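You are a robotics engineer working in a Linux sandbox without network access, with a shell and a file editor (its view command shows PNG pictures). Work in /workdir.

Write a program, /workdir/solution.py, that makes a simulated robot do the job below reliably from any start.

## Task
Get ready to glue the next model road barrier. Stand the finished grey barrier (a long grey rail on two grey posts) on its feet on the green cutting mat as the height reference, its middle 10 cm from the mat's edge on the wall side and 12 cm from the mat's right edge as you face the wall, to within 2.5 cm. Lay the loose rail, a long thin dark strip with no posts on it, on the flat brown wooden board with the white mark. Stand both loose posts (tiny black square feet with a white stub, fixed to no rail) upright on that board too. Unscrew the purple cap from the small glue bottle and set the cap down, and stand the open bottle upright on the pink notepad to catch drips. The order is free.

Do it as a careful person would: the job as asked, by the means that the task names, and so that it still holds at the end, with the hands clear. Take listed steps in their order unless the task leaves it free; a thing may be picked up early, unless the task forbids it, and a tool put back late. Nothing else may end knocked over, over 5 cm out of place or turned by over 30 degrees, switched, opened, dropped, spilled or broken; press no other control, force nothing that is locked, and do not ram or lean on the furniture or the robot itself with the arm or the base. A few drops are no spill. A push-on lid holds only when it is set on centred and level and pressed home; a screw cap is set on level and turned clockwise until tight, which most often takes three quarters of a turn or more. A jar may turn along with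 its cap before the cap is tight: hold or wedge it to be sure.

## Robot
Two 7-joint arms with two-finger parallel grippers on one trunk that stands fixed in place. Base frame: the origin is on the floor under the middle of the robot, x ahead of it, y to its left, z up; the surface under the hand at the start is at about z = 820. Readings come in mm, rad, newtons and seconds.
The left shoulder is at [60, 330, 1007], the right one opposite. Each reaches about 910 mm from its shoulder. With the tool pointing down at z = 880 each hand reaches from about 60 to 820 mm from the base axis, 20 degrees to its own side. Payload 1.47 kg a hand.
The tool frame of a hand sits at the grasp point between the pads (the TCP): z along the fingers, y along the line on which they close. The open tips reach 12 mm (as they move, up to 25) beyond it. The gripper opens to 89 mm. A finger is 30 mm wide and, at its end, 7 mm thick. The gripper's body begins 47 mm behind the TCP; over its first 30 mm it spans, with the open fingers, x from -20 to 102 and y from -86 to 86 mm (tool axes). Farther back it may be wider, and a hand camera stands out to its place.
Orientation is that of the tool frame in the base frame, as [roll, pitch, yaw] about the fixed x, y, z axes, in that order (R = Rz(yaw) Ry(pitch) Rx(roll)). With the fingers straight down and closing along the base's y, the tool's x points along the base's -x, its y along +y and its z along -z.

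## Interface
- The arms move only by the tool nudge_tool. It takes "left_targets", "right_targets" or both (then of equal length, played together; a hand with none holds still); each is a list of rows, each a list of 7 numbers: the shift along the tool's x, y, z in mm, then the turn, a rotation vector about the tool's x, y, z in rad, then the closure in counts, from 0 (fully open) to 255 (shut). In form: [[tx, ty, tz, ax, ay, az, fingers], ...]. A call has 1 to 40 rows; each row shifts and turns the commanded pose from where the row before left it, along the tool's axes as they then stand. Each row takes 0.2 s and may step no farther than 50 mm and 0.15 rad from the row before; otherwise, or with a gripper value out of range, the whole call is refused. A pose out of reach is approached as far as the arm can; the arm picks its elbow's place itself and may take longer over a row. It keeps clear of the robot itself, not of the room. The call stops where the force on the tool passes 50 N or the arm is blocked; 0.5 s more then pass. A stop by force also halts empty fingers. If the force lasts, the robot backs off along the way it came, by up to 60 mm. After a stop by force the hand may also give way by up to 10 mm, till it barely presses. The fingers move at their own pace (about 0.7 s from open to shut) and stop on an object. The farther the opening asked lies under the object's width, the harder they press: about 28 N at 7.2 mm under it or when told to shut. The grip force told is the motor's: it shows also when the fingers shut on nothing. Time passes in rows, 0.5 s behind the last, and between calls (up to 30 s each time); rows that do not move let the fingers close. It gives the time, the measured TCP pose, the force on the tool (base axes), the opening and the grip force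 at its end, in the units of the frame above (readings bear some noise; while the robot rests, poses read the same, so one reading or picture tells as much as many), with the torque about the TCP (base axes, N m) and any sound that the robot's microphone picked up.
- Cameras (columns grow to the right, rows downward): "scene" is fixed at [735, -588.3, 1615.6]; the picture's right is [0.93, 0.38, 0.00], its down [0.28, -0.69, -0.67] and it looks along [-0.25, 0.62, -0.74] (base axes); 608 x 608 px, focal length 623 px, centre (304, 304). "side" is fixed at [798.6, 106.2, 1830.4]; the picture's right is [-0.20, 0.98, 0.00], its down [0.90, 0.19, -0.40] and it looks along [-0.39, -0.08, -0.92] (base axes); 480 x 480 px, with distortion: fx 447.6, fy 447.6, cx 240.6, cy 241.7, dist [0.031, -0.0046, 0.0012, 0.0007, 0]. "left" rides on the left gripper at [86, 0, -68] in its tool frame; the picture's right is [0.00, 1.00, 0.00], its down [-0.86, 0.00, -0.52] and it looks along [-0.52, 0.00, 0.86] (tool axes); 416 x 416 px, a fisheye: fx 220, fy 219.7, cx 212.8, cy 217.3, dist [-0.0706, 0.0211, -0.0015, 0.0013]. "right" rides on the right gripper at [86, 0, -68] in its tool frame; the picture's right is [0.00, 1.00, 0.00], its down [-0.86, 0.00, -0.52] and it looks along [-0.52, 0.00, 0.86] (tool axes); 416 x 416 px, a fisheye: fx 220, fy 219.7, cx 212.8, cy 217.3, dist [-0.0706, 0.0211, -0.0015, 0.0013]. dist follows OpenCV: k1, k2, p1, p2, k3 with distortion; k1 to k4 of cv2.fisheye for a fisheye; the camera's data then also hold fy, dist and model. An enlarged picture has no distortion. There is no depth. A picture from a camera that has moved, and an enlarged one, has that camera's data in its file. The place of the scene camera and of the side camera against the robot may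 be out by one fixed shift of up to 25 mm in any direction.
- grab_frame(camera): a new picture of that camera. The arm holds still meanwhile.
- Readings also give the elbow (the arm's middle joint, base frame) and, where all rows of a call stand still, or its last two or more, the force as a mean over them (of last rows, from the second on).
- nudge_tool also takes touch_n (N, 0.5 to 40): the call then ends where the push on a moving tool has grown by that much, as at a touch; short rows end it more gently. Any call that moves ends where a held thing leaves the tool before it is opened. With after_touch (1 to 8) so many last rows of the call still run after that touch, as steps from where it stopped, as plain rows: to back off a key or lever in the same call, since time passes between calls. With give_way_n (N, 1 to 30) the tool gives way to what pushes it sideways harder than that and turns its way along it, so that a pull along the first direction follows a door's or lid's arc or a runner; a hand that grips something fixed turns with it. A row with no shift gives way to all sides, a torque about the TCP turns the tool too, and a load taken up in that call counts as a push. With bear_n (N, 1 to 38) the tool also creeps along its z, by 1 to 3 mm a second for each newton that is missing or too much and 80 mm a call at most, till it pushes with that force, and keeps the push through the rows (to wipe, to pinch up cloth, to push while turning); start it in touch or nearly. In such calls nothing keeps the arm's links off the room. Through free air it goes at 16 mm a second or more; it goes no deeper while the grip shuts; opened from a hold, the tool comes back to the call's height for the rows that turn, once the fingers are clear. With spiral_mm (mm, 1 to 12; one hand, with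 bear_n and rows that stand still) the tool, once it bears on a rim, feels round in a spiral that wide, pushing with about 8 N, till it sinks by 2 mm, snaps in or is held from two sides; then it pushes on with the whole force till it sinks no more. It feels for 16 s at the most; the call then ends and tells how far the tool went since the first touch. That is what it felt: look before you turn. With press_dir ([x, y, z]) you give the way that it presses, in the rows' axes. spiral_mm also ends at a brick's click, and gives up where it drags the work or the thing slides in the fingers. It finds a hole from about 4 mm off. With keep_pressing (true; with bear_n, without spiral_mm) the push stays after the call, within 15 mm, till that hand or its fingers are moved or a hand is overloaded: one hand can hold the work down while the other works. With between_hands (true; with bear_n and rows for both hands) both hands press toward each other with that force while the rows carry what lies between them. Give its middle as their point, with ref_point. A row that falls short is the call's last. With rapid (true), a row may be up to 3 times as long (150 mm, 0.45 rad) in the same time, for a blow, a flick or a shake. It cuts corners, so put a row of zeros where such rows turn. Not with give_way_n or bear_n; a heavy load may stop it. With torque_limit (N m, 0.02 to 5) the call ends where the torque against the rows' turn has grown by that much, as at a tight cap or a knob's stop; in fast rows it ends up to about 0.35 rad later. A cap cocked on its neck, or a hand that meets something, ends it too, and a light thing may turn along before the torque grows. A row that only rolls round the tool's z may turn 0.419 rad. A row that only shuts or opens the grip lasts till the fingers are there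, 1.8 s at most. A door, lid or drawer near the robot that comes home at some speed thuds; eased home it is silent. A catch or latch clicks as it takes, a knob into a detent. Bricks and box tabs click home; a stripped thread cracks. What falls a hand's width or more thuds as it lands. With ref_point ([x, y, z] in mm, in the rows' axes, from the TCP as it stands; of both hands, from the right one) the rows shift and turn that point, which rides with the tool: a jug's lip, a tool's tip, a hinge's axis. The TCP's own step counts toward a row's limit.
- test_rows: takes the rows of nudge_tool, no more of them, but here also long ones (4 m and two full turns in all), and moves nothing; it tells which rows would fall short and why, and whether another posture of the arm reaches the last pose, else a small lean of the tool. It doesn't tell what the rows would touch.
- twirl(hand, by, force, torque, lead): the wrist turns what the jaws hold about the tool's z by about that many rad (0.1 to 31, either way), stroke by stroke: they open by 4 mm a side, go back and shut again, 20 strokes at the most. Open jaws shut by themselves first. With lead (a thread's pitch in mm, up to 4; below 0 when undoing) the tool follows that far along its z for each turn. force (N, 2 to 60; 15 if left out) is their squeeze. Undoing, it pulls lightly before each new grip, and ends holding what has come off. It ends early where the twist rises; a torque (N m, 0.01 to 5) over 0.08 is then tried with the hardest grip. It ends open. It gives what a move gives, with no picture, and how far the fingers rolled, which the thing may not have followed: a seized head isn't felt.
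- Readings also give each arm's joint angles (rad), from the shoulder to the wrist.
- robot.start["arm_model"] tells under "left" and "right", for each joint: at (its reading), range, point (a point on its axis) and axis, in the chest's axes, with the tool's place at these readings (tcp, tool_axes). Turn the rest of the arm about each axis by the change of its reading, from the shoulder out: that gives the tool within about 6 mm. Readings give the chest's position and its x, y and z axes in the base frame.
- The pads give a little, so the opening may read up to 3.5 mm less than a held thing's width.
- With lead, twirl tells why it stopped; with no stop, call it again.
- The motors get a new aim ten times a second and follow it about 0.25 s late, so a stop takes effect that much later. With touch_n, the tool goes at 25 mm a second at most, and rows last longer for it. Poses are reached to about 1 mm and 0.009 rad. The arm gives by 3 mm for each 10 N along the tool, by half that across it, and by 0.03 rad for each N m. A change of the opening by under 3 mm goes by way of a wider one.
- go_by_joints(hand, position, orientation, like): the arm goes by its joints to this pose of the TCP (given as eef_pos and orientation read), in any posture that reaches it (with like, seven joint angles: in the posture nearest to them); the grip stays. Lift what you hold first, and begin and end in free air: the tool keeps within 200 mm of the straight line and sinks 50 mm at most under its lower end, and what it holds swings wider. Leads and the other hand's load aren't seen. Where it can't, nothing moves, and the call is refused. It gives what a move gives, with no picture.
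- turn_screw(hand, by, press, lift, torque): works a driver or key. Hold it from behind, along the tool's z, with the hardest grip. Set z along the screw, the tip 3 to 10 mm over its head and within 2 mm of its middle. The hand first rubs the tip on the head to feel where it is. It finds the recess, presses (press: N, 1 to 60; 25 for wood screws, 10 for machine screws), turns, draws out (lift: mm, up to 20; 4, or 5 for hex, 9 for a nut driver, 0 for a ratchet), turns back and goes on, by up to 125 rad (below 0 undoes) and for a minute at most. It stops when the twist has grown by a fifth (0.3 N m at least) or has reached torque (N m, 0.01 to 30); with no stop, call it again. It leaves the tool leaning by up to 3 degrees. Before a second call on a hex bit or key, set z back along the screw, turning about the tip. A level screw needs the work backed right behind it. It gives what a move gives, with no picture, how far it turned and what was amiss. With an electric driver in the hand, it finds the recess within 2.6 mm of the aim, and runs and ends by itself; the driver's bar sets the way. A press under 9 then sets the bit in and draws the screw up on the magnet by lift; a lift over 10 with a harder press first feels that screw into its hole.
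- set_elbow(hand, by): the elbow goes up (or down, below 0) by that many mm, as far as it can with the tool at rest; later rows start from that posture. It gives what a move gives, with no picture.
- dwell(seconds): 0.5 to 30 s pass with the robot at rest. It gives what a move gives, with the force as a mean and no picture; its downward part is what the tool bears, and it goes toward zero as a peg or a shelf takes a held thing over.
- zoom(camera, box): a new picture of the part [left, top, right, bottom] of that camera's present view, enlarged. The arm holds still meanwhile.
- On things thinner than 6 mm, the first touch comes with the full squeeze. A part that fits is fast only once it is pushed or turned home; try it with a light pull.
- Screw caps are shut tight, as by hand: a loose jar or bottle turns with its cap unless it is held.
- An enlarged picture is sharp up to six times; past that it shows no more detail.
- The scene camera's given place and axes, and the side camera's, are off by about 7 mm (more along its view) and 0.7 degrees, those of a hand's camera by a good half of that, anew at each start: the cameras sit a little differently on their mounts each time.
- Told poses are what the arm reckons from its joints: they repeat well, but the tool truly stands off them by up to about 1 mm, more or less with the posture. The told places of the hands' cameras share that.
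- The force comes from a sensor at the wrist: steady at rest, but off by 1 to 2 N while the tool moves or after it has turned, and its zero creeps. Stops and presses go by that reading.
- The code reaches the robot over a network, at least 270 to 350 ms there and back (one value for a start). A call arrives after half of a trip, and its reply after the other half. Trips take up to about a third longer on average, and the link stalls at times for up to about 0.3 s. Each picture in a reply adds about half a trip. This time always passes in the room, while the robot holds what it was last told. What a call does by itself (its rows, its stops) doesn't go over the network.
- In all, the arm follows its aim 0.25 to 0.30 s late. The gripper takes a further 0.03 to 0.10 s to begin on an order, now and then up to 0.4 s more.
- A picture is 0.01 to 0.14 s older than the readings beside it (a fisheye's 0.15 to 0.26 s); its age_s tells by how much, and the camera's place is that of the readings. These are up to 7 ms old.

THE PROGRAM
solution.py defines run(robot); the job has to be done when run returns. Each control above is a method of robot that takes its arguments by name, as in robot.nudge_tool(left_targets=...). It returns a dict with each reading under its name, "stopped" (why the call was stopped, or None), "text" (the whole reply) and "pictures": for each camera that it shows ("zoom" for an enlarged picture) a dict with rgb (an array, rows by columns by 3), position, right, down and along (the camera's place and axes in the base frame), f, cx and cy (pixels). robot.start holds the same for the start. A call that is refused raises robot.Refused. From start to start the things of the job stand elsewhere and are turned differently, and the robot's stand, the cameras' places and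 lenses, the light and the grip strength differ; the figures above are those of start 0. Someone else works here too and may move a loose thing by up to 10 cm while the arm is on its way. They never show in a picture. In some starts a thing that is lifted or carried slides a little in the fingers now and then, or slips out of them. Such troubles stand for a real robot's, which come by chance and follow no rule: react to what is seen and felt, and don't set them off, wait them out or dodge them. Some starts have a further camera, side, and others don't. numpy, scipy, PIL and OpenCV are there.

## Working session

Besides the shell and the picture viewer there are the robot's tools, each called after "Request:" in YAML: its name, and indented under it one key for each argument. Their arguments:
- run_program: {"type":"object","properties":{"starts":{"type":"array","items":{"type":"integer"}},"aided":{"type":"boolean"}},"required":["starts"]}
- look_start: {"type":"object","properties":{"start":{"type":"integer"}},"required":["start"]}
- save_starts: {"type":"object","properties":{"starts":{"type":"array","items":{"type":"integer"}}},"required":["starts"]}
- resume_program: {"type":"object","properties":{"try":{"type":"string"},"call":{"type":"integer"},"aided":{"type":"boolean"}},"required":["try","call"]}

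Start 0 reads:
time_s: 0.0
left_eef_pos: [376.7, 106.1, 1125.0]
left_orientation: [-3.141, 0.0, -3.142]
left_ft_force: [0.0, 0.0, 0.0]
left_torque: [0.0, 0.0, 0.0]
left_grip_width: 88.7
left_grasp_force: 0.2
left_joint angles: [0.993, -0.304, -0.305, 1.881, -0.091, 1.552, -2.44]
left_elbow: [51.8, 372.0, 1302.0]
right_eef_pos: [411.8, -298.4, 1084.7]
right_orientation: [3.141, 0.0, -3.141]
right_ft_force: [0.0, 0.0, 0.0]
right_torque: [0.0, 0.0, 0.0]
right_grip_width: 88.7
right_grasp_force: 0.1
right_joint angles: [1.395, -0.813, -0.841, 2.07, -0.576, 1.667, -2.464]
right_elbow: [65.1, -523.0, 1234.1]
chest position: [-0.1, -0.1, 1007.1]
chest axes: [[1.0, -0.0002, 0.0], [0.0002, 1.0, 0.0], [0.0, 0.0, 1.0]]
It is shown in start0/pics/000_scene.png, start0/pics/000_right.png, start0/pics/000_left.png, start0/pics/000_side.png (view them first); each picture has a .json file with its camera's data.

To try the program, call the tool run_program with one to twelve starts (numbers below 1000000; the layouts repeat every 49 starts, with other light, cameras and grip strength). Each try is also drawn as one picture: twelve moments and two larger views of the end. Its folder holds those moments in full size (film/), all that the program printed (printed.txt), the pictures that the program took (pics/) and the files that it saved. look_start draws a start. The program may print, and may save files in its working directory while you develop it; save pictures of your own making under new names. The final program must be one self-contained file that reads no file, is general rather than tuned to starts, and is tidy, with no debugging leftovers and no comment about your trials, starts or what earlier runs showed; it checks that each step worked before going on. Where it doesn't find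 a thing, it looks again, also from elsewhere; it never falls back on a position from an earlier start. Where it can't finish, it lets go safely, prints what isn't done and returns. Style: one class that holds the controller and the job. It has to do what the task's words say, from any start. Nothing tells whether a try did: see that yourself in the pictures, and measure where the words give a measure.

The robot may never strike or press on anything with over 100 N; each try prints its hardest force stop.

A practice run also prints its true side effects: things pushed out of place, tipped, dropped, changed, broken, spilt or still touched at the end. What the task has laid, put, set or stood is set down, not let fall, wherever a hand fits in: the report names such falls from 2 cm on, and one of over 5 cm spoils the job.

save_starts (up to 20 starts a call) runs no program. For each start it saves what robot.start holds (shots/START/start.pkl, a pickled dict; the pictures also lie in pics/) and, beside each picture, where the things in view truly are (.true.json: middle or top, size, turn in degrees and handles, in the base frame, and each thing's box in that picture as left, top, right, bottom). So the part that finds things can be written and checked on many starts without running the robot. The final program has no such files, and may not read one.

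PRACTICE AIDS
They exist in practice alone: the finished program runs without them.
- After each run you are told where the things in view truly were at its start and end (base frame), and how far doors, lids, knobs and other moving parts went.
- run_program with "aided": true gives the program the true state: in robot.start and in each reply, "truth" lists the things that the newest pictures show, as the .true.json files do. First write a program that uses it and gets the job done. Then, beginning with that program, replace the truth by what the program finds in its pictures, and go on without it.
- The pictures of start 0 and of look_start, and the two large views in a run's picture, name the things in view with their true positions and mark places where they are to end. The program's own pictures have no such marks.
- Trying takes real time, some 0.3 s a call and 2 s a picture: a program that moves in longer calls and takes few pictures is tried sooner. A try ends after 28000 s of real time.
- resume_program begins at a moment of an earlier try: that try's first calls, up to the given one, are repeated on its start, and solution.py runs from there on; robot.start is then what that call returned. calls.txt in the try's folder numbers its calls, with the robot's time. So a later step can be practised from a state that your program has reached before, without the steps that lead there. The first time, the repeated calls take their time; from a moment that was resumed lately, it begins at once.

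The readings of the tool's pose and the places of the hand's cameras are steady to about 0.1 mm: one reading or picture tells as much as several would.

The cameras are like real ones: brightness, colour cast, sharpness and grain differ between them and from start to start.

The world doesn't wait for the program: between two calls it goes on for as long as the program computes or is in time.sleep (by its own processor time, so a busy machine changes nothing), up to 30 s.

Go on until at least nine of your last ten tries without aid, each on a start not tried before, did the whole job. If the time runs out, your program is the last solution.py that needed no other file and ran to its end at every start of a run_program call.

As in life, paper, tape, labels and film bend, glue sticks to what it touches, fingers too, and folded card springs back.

```bash
cd /workdir; ls -laR . | head -60; cat start0/pics/*.json; nproc; free -g; python -c "import cv2, numpy, scipy; print(cv2.__version__, numpy.__version__, scipy.__version__)"; pip list 2>/dev/null
```

```text
.:
total 16
drwxr-xr-x  4 agent agent 4096 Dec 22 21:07 .
drwxr-xr-x 22 root  root  4096 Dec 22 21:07 ..
drwxr-xr-x  2 agent agent 4096 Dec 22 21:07 pics
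drwxr-xr-x  3 agent agent 4096 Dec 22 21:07 start0

./pics:
total 8
drwxr-xr-x 2 agent agent 4096 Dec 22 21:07 .
drwxr-xr-x 4 agent agent 4096 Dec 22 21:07 ..

./start0:
total 12
drwxr-xr-x 3 agent agent 4096 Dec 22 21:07 .
drwxr-xr-x 4 agent agent 4096 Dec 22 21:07 ..
drwxr-xr-x 2 agent agent 4096 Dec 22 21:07 pics

./start0/pics:
total 1464
drwxr-xr-x 2 agent agent   4096 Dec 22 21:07 .
drwxr-xr-x 3 agent agent   4096 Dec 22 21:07 ..
-rw-r--r-- 1 agent agent    270 Jan  1  1970 000_left.json
-rw-r--r-- 1 agent agent 233007 Jan  1  1970 000_left.png
-rw-r--r-- 1 agent agent    272 Jan  1  1970 000_right.json
-rw-r--r-- 1 agent agent 250466 Jan  1  1970 000_right.png
-rw-r--r-- 1 agent agent    194 Jan  1  1970 000_scene.json
-rw-r--r-- 1 agent agent 617065 Jan  1  1970 000_scene.png
-rw-r--r-- 1 agent agent    272 Jan  1  1970 000_side.json
-rw-r--r-- 1 agent agent 367341 Jan  1  1970 000_side.png
{"position": [288.9, 107.7, 1193.1], "right": [0.0001, 1.0, 0.0002], "down": [0.8566, -0.0002, 0.5161], "along": [0.5161, 0.0001, -0.8566], "f": 220.0, "cx": 212.8, "cy": 217.3, "fy": 219.7, "dist": [-0.0706, 0.0211, -0.0015, 0.0013], "model": "fisheye", "age_s": 0.227}{"position": [325.4, -298.7, 1152.4], "right": [-0.0001, 1.0, 0.0005], "down": [0.8561, -0.0002, 0.5169], "along": [0.5169, 0.0004, -0.8561], "f": 220.0, "cx": 212.8, "cy": 217.3, "fy": 219.7, "dist": [-0.0706, 0.0211, -0.0015, 0.0013], "model": "fisheye", "age_s": 0.228}{"position": [735.0, -588.3, 1615.6], "right": [0.9257, 0.3783, 0.0], "down": [0.2812, -0.688, -0.669], "along": [-0.2531, 0.6193, -0.7432], "f": 623.3, "cx": 304.0, "cy": 304.0, "age_s": 0.079}{"position": [798.6, 106.2, 1830.4], "right": [-0.2029, 0.9792, 0.0], "down": [0.8994, 0.1863, -0.3954], "along": [-0.3872, -0.0802, -0.9185], "f": 447.6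, "cx": 240.6, "cy": 241.7, "fy": 447.6, "dist": [0.031, -0.0046, 0.0012, 0.0007, 0], "model": "radial", "age_s": 0.07}2
               total        used        free      shared  buff/cache   available
Mem:               3           0           3           0           0           3
Swap:              0           0           0
4.12.0 2.3.5 1.16.1
```

View /workdir/start0/pics/000_scene.png

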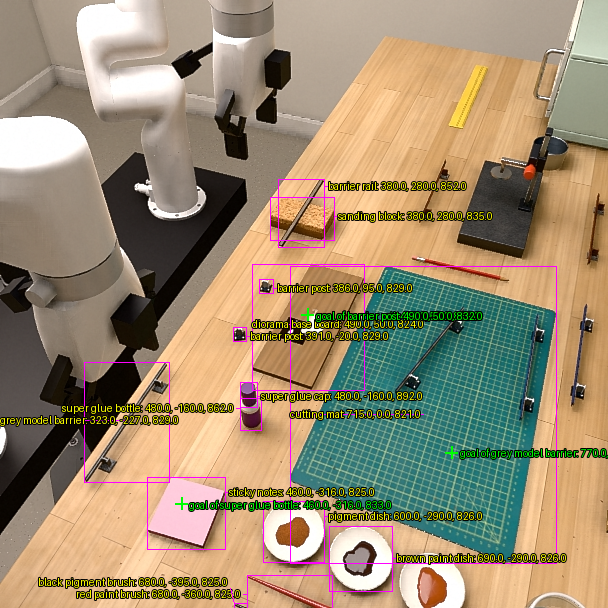

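View /workdir/start0/pics/000_right.png

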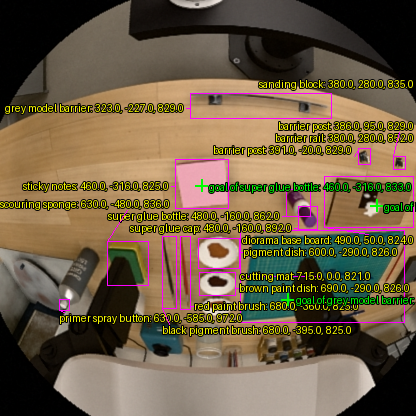

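View /workdir/start0/pics/000_left.png

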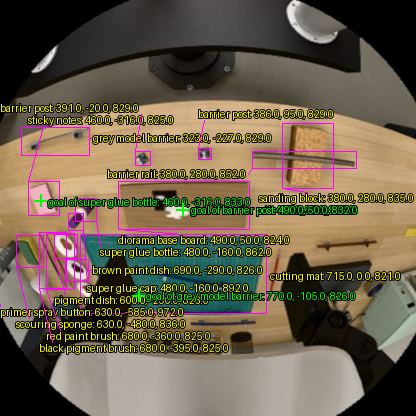

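View /workdir/start0/pics/000_side.png

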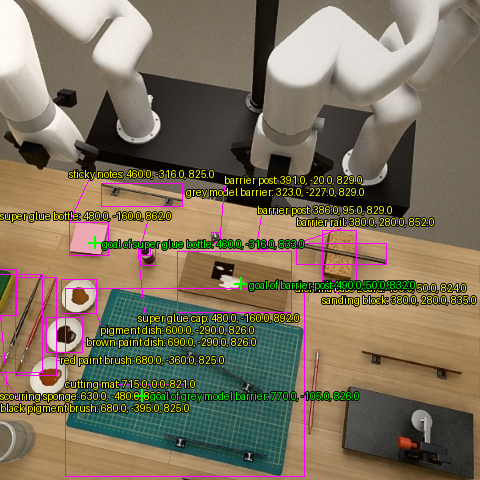

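Request:
save_starts:
  starts: [0,1,2,3,4,5,6,7,8,9,10,11,12,13,14,15,16,17,18,19]

```text
shots/0: start.pkl, pics/000_scene.true.json, pics/000_right.true.json, pics/000_left.true.json, pics/000_side.true.json
shots/1: start.pkl, pics/000_scene.true.json, pics/000_right.true.json, pics/000_left.true.json, pics/000_side.true.json
shots/2: start.pkl, pics/000_scene.true.json, pics/000_right.true.json, pics/000_left.true.json, pics/000_side.true.json
shots/3: start.pkl, pics/000_scene.true.json, pics/000_right.true.json, pics/000_left.true.json, pics/000_side.true.json
shots/4: start.pkl, pics/000_scene.true.json, pics/000_right.true.json, pics/000_left.true.json, pics/000_side.true.json
shots/5: start.pkl, pics/000_scene.true.json, pics/000_right.true.json, pics/000_left.true.json, pics/000_side.true.json
shots/6: start.pkl, pics/000_scene.true.json, pics/000_right.true.json, pics/000_left.true.json, pics/000_side.true.json
shots/7: start.pkl, pics/000_scene.true.json, pics/000_right.true.json, pics/000_left.true.json, pics/000_side.true.json
shots/8: start.pkl, pics/000_scene.true.json, pics/000_right.true.json, pics/000_left.true.json, pics/000_side.true.json
shots/9: start.pkl, pics/000_scene.true.json, pics/000_right.true.json, pics/000_left.true.json, pics/000_side.true.json
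shots/10: start.pkl, pics/000_scene.true.json, pics/000_right.true.json, pics/000_left.true.json, pics/000_side.true.json
shots/11: start.pkl, pics/000_scene.true.json, pics/000_right.true.json, pics/000_left.true.json, pics/000_side.true.json
shots/12: start.pkl, pics/000_scene.true.json, pics/000_right.true.json, pics/000_left.true.json, pics/000_side.true.json
shots/13: start.pkl, pics/000_scene.true.json, pics/000_right.true.json, pics/000_left.true.json, pics/000_side.true.json
shots/14: start.pkl, pics/000_scene.true.json, pics/000_right.true.json, pics/000_left.true.json, pics/000_side.true.json
shots/15: start.pkl, pics/000_scene.true.json, pics/000_right.true.json, pics/000_left.true.json, pics/000_side.true.json
shots/16: start.pkl, pics/000_scene.true.json, pics/000_right.true.json, pics/000_left.true.json, pics/000_side.true.json
shots/17: start.pkl, pics/000_scene.true.json, pics/000_right.true.json, pics/000_left.true.json, pics/000_side.true.json
shots/18: start.pkl, pics/000_scene.true.json, pics/000_right.true.json, pics/000_left.true.json, pics/000_side.true.json
shots/19: start.pkl, pics/000_scene.true.json, pics/000_right.true.json, pics/000_left.true.json, pics/000_side.true.json
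```

```bash
cd /workdir; ls shots/0 shots/0/pics; cat shots/0/pics/000_scene.true.json; echo; cat shots/0/pics/000_right.true.json; python -c "
import pickle
d=pickle.load(open('shots/0/start.pkl','rb'))
for k,v in d.items():
    if k=='pictures':
        for c,p in v.items(): print(c,{a:(b if a!='rgb' else b.shape) for a,b in p.items()})
    else: print(k,repr(v))
"
```

```text
shots/0:
pics
start.pkl

shots/0/pics:
000_left.json
000_left.png
000_left.true.json
000_right.json
000_right.png
000_right.true.json
000_scene.json
000_scene.png
000_scene.true.json
000_side.json
000_side.png
000_side.true.json
{"time_s": 0.0, "things": [{"name": "grey model barrier", "centre": [323.0, -227.0, 829.0], "size": [210.0, 20.0, 19.0], "yaw": -90.0, "tilt": 0, "foot_top_z": [820.0, 839.0], "box": [84, 362, 169, 482]}, {"name": "cutting mat", "centre": [715.0, 0.0, 821.0], "size": [450.0, 300.0, 3.0], "yaw": -90.0, "tilt": 0, "foot_top_z": [820.0, 823.0], "box": [290, 266, 556, 563]}, {"name": "barrier rail", "centre": [380.0, 280.0, 852.0], "size": [210.0, 10.0, 3.0], "yaw": -90.0, "tilt": 0, "foot_top_z": [850.0, 853.0], "box": [278, 179, 324, 247]}, {"name": "diorama base board", "centre": [490.0, 50.0, 824.0], "size": [250.0, 100.0, 9.0], "yaw": -90.0, "tilt": 0, "foot_top_z": [820.0, 829.0], "box": [252, 264, 364, 390]}, {"name": "super glue bottle", "centre": [480.0, -160.0, 862.0], "size": [27.0, 27.0, 85.0], "yaw": -90.0, "tilt": 0, "foot_top_z": [820.0, 905.0], "box": [240, 398, 261, 430]}, {"name": "sticky notes", "centre": [460.0, -316.0, 825.0], "size": [76.0, 76.0, 10.0], "yaw": -84.0, "tilt": 0, "foot_top_z": [820.0, 830.0], "box": [147, 477, 225, 549]}, {"name": "barrier post", "centre": [386.0, 95.0, 829.0], "size": [20.0, 20.0, 19.0], "yaw": 98.0, "tilt": 0, "foot_top_z":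 [820.0, 839.0], "box": [259, 279, 273, 293]}, {"name": "barrier post", "centre": [391.0, -20.0, 829.0], "size": [20.0, 20.0, 19.0], "yaw": 118.0, "tilt": 0, "foot_top_z": [820.0, 839.0], "box": [233, 327, 246, 341]}, {"name": "super glue cap", "centre": [480.0, -160.0, 892.0], "size": [20.0, 20.0, 32.0], "yaw": -90.0, "tilt": 0, "foot_top_z": [876.0, 908.0], "box": [240, 382, 257, 407]}, {"name": "pigment dish", "centre": [600.0, -290.0, 826.0], "size": [78.0, 76.0, 13.0], "yaw": -90.0, "tilt": 0, "foot_top_z": [820.0, 833.0], "box": [263, 501, 324, 562]}, {"name": "sanding block", "centre": [380.0, 280.0, 835.0], "size": [110.0, 62.0, 30.0], "yaw": 0.0, "tilt": 0, "foot_top_z": [820.0, 850.0], "box": [270, 197, 334, 240]}, {"name": "primer spray button", "centre": [630.0, -585.0, 972.0], "handles": [[630.0, -585.0, 978.0]], "moves": "slides", "axis": [0.0, 0.0, -1.0], "now": -0.0, "shut_open": [0.0, 3.0]}, {"name": "scouring sponge", "centre": [630.0, -480.0, 836.0], "corners": [[675.0, -510.0, 849.0], [675.0, -450.0, 823.0], [585.0, -450.0, 823.0], [585.0, -510.0, 823.0]], "top_z": 852.0}, {"name": "brown paint dish", "centre": [690.0, -290.0, 826.0], "size": [78.0, 76.0, 13.0], "yaw": -90.0, "tilt": 0, "foot_top_z": [820.0, 833.0], "box": [329, 526, 392, 591]}, {"name": "red paint brush", "centre": [680.0, -360.0, 825.0], "size": [225.0, 9.0, 10.0], "yaw": 0.0, "tilt": 0, "foot_top_z": [820.0, 830.0], "box": [247, 575, 332, 608]}, {"name": "black pigment brush", "centre": [680.0, -395.0, 825.0], "size": [225.0, 9.0, 10.0], "yaw": 0.0, "tilt": 0, "foot_top_z": [820.0, 830.0], "box": [234, 603, 247, 608]}]}
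{"time_s": 0.0, "things": [{"name": "grey model barrier", "centre": [323.0, -227.0, 829.0], "size": [210.0, 20.0, 19.0], "yaw": -90.0, "tilt": 0, "foot_top_z": [820.0, 839.0], "box": [190, 93, 331, 118]}, {"name": "cutting mat", "centre": [715.0, 0.0, 821.0], "size": [450.0, 300.0, 3.0], "yaw": -90.0, "tilt": 0, "foot_top_z": [820.0, 823.0], "box": [240, 230, 404, 322]}, {"name": "barrier rail", "centre": [380.0, 280.0, 852.0], "size": [210.0, 10.0, 3.0], "yaw": -90.0, "tilt": 0, "foot_top_z": [850.0, 853.0], "box": [423, 166, 446, 179]}, {"name": "diorama base board", "centre": [490.0, 50.0, 824.0], "size": [250.0, 100.0, 9.0], "yaw": -90.0, "tilt": 0, "foot_top_z": [820.0, 829.0], "box": [324, 176, 413, 227]}, {"name": "super glue bottle", "centre": [480.0, -160.0, 862.0], "size": [27.0, 27.0, 85.0], "yaw": -90.0, "tilt": 0, "foot_top_z": [820.0, 905.0], "box": [286, 189, 310, 216]}, {"name": "sticky notes", "centre": [460.0, -316.0, 825.0], "size": [76.0, 76.0, 10.0], "yaw": -84.0, "tilt": 0, "foot_top_z": [820.0, 830.0], "box": [175, 159, 228, 208]}, {"name": "barrier post", "centre": [386.0, 95.0, 829.0], "size": [20.0, 20.0, 19.0], "yaw": 98.0, "tilt": 0, "foot_top_z": [820.0, 839.0], "box": [393, 156, 405, 169]}, {"name": "barrier post", "centre": [391.0, -20.0, 829.0], "size": [20.0, 20.0, 19.0], "yaw": 118.0, "tilt": 0, "foot_top_z": [820.0, 839.0], "box": [358, 148, 370, 164]}, {"name": "super glue cap", "centre": [480.0, -160.0, 892.0], "size": [20.0, 20.0, 32.0], "yaw": -90.0, "tilt": 0, "foot_top_z": [876.0, 908.0], "box": [298, 206, 317, 229]}, {"name": "pigment dish", "centre": [600.0, -290.0, 826.0], "size": [78.0, 76.0, 13.0], "yaw": -90.0, "tilt": 0, "foot_top_z": [820.0, 833.0], "box": [198, 238, 239, 268]}, {"name": "sanding block", "centre": [380.0,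 280.0, 835.0], "size": [110.0, 62.0, 30.0], "yaw": 0.0, "tilt": 0, "foot_top_z": [820.0, 850.0], "box": [418, 142, 448, 196]}, {"name": "primer spray button", "centre": [630.0, -585.0, 972.0], "handles": [[630.0, -585.0, 978.0]], "moves": "slides", "axis": [0.0, 0.0, -1.0], "now": -0.0, "shut_open": [0.0, 3.0], "box": [59, 299, 69, 310]}, {"name": "scouring sponge", "centre": [630.0, -480.0, 836.0], "corners": [[675.0, -510.0, 849.0], [675.0, -450.0, 823.0], [585.0, -450.0, 823.0], [585.0, -510.0, 823.0]], "top_z": 852.0, "box": [107, 241, 148, 285]}, {"name": "brown paint dish", "centre": [690.0, -290.0, 826.0], "size": [78.0, 76.0, 13.0], "yaw": -90.0, "tilt": 0, "foot_top_z": [820.0, 833.0], "box": [199, 272, 235, 295]}, {"name": "red paint brush", "centre": [680.0, -360.0, 825.0], "size": [225.0, 9.0, 10.0], "yaw": 0.0, "tilt": 0, "foot_top_z": [820.0, 830.0], "box": [180, 236, 190, 309]}, {"name": "black pigment brush", "centre": [680.0, -395.0, 825.0], "size": [225.0, 9.0, 10.0], "yaw": 0.0, "tilt": 0, "foot_top_z": [820.0, 830.0], "box": [162, 236, 176, 308]}]}stopped None
text 'time_s: 0.0\nleft_eef_pos: [376.7, 106.1, 1125.0]\nleft_orientation: [-3.141, 0.0, -3.142]\nleft_ft_force: [0.0, 0.0, 0.0]\nleft_torque: [0.0, 0.0, 0.0]\nleft_grip_width: 88.7\nleft_grasp_force: 0.2\nleft_joint angles: [0.993, -0.304, -0.305, 1.881, -0.091, 1.552, -2.44]\nleft_elbow: [51.8, 372.0, 1302.0]\nright_eef_pos: [411.8, -298.4, 1084.7]\nright_orientation: [3.141, 0.0, -3.141]\nright_ft_force: [0.0, 0.0, 0.0]\nright_torque: [0.0, 0.0, 0.0]\nright_grip_width: 88.7\nright_grasp_force: 0.1\nright_joint angles: [1.395, -0.813, -0.841, 2.07, -0.576, 1.667, -2.464]\nright_elbow: [65.1, -523.0, 1234.1]\nchest position: [-0.1, -0.1, 1007.1]\nchest axes: [[1.0, -0.0002, 0.0], [0.0002, 1.0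, 0.0], [0.0, 0.0, 1.0]]'
time_s 0.0
left_eef_pos [376.7, 106.1, 1125.0]
left_orientation [-3.141, 0.0, -3.142]
left_ft_force [0.0, 0.0, 0.0]
left_torque [0.0, 0.0, 0.0]
left_grip_width 88.7
left_grasp_force 0.2
left_joint angles [0.993, -0.304, -0.305, 1.881, -0.091, 1.552, -2.44]
left_elbow [51.8, 372.0, 1302.0]
right_eef_pos [411.8, -298.4, 1084.7]
right_orientation [3.141, 0.0, -3.141]
right_ft_force [0.0, 0.0, 0.0]
right_torque [0.0, 0.0, 0.0]
right_grip_width 88.7
right_grasp_force 0.1
right_joint angles [1.395, -0.813, -0.841, 2.07, -0.576, 1.667, -2.464]
right_elbow [65.1, -523.0, 1234.1]
chest position [-0.1, -0.1, 1007.1]
chest axes [[1.0, -0.0002, 0.0], [0.0002, 1.0, 0.0], [0.0, 0.0, 1.0]]
scene {'position': array([ 735. , -588.3, 1615.6]), 'right': array([0.9257, 0.3783, 0.    ]), 'down': array([ 0.2812, -0.688 , -0.669 ]), 'along': array([-0.2531,  0.6193, -0.7432]), 'f': 623.3, 'cx': 304.0, 'cy': 304.0, 'age_s': 0.079, 'rgb': (608, 608, 3)}
right {'position': array([ 325.4, -298.7, 1152.4]), 'right': array([-1.e-04,  1.e+00,  5.e-04]), 'down': array([ 8.561e-01, -2.000e-04,  5.169e-01]), 'along': array([ 5.169e-01,  4.000e-04, -8.561e-01]), 'f': 220.0, 'cx': 212.8, 'cy': 217.3, 'fy': 219.7, 'dist': array([-0.0706,  0.0211, -0.0015,  0.0013]), 'model': 'fisheye', 'age_s': 0.228, 'rgb': (416, 416, 3)}
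left {'position': array([ 288.9,  107.7, 1193.1]), 'right': array([1.e-04, 1.e+00, 2.e-04]), 'down': array([ 8.566e-01, -2.000e-04,  5.161e-01]), 'along': array([ 5.161e-01,  1.000e-04, -8.566e-01]), 'f': 220.0, 'cx': 212.8, 'cy': 217.3, 'fy': 219.7, 'dist': array([-0.0706,  0.0211, -0.0015,  0.0013]), 'model': 'fisheye', 'age_s': 0.227, 'rgb': (416, 416, 3)}
side {'position': array([ 798.6,  106.2, 1830.4]), 'right': array([-0.2029,  0.9792,  0.    ]), 'down': array([ 0.8994,  0.1863, -0.3954]), 'along': array([-0.3872, -0.0802, -0.9185]), 'f': 447.6, 'cx': 240.6, 'cy': 241.7, 'fy': 447.6, 'dist': array([ 0.031 , -0.0046,  0.0012,  0.0007,  0.    ]), 'model': 'radial', 'age_s': 0.07, 'rgb': (480, 480, 3)}
arm_model {'left': {'at': [0.99274, -0.30334, -0.30613, 1.88094, -0.09006, 1.55142, -2.44049], 'range': [[-3.05433, 3.05433], [-2.02458, 2.05949], [-3.05433, 3.05433], [-0.05236, 3.15905], [-3.05433, 3.05433], [-1.65806, 3.10669], [-3.05433, 3.05433]], 'point': [[60.0, 330.0, 0.0], [60.0, 330.0, 0.0], [12.2, 403.3, 279.6], [51.5, 371.9, 294.6], [318.8, 155.3, 364.9], [318.8, 155.3, 364.9], [376.8, 106.3, 267.8]], 'axis': [[0.0, 0.0, -1.0], [0.8375, 0.5465, 0.0], [0.1632, -0.2502, -0.9543], [0.6414, 0.7619, -0.09], [-0.7637, 0.6452, 0.0201], [0.6454, 0.7639, 0.0], [0.0005, -0.0004, 1.0]], 'slides': [False, False, False, False, False, False, False], 'tcp': [376.7, 106.3, 118.0], 'tool_axes': [[-1.0, 0.0004, 0.0005], [0.0004, 1.0, 0.0004], [-0.0005, 0.0004, -1.0]]}, 'right': {'at': [1.39504, -0.81385, -0.84125, 2.07031, -0.57544, 1.66679, -2.46388], 'range': [[-3.05433, 3.05433], [-2.02458, 2.05949], [-3.05433, 3.05433], [-0.05236, 3.15905], [-3.05433, 3.05433], [-1.65806, 3.10669], [-3.05433, 3.05433]], 'point': [[60.0, -330.0, 0.0], [60.0, -330.0, 0.0], [22.8, -539.7, 201.2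], [65.5, -522.9, 226.6], [352.7, -346.0, 324.3], [352.7, -346.0, 324.3], [411.9, -298.3, 227.4]], 'axis': [[0.0, 0.0, 1.0], [-0.9846, 0.1749, 0.0], [-0.1271, -0.7157, 0.6867], [-0.5667, 0.6206, 0.542], [0.7755, 0.624, 0.0963], [-0.6269, 0.7791, 0.0004], [0.0001, 0.0005, -1.0]], 'slides': [False, False, False, False, False, False, False], 'tcp': [411.9, -298.2, 77.6], 'tool_axes': [[-1.0, 0.0001, -0.0001], [0.0001, 1.0, 0.0005], [0.0001, 0.0005, -1.0]]}}
```

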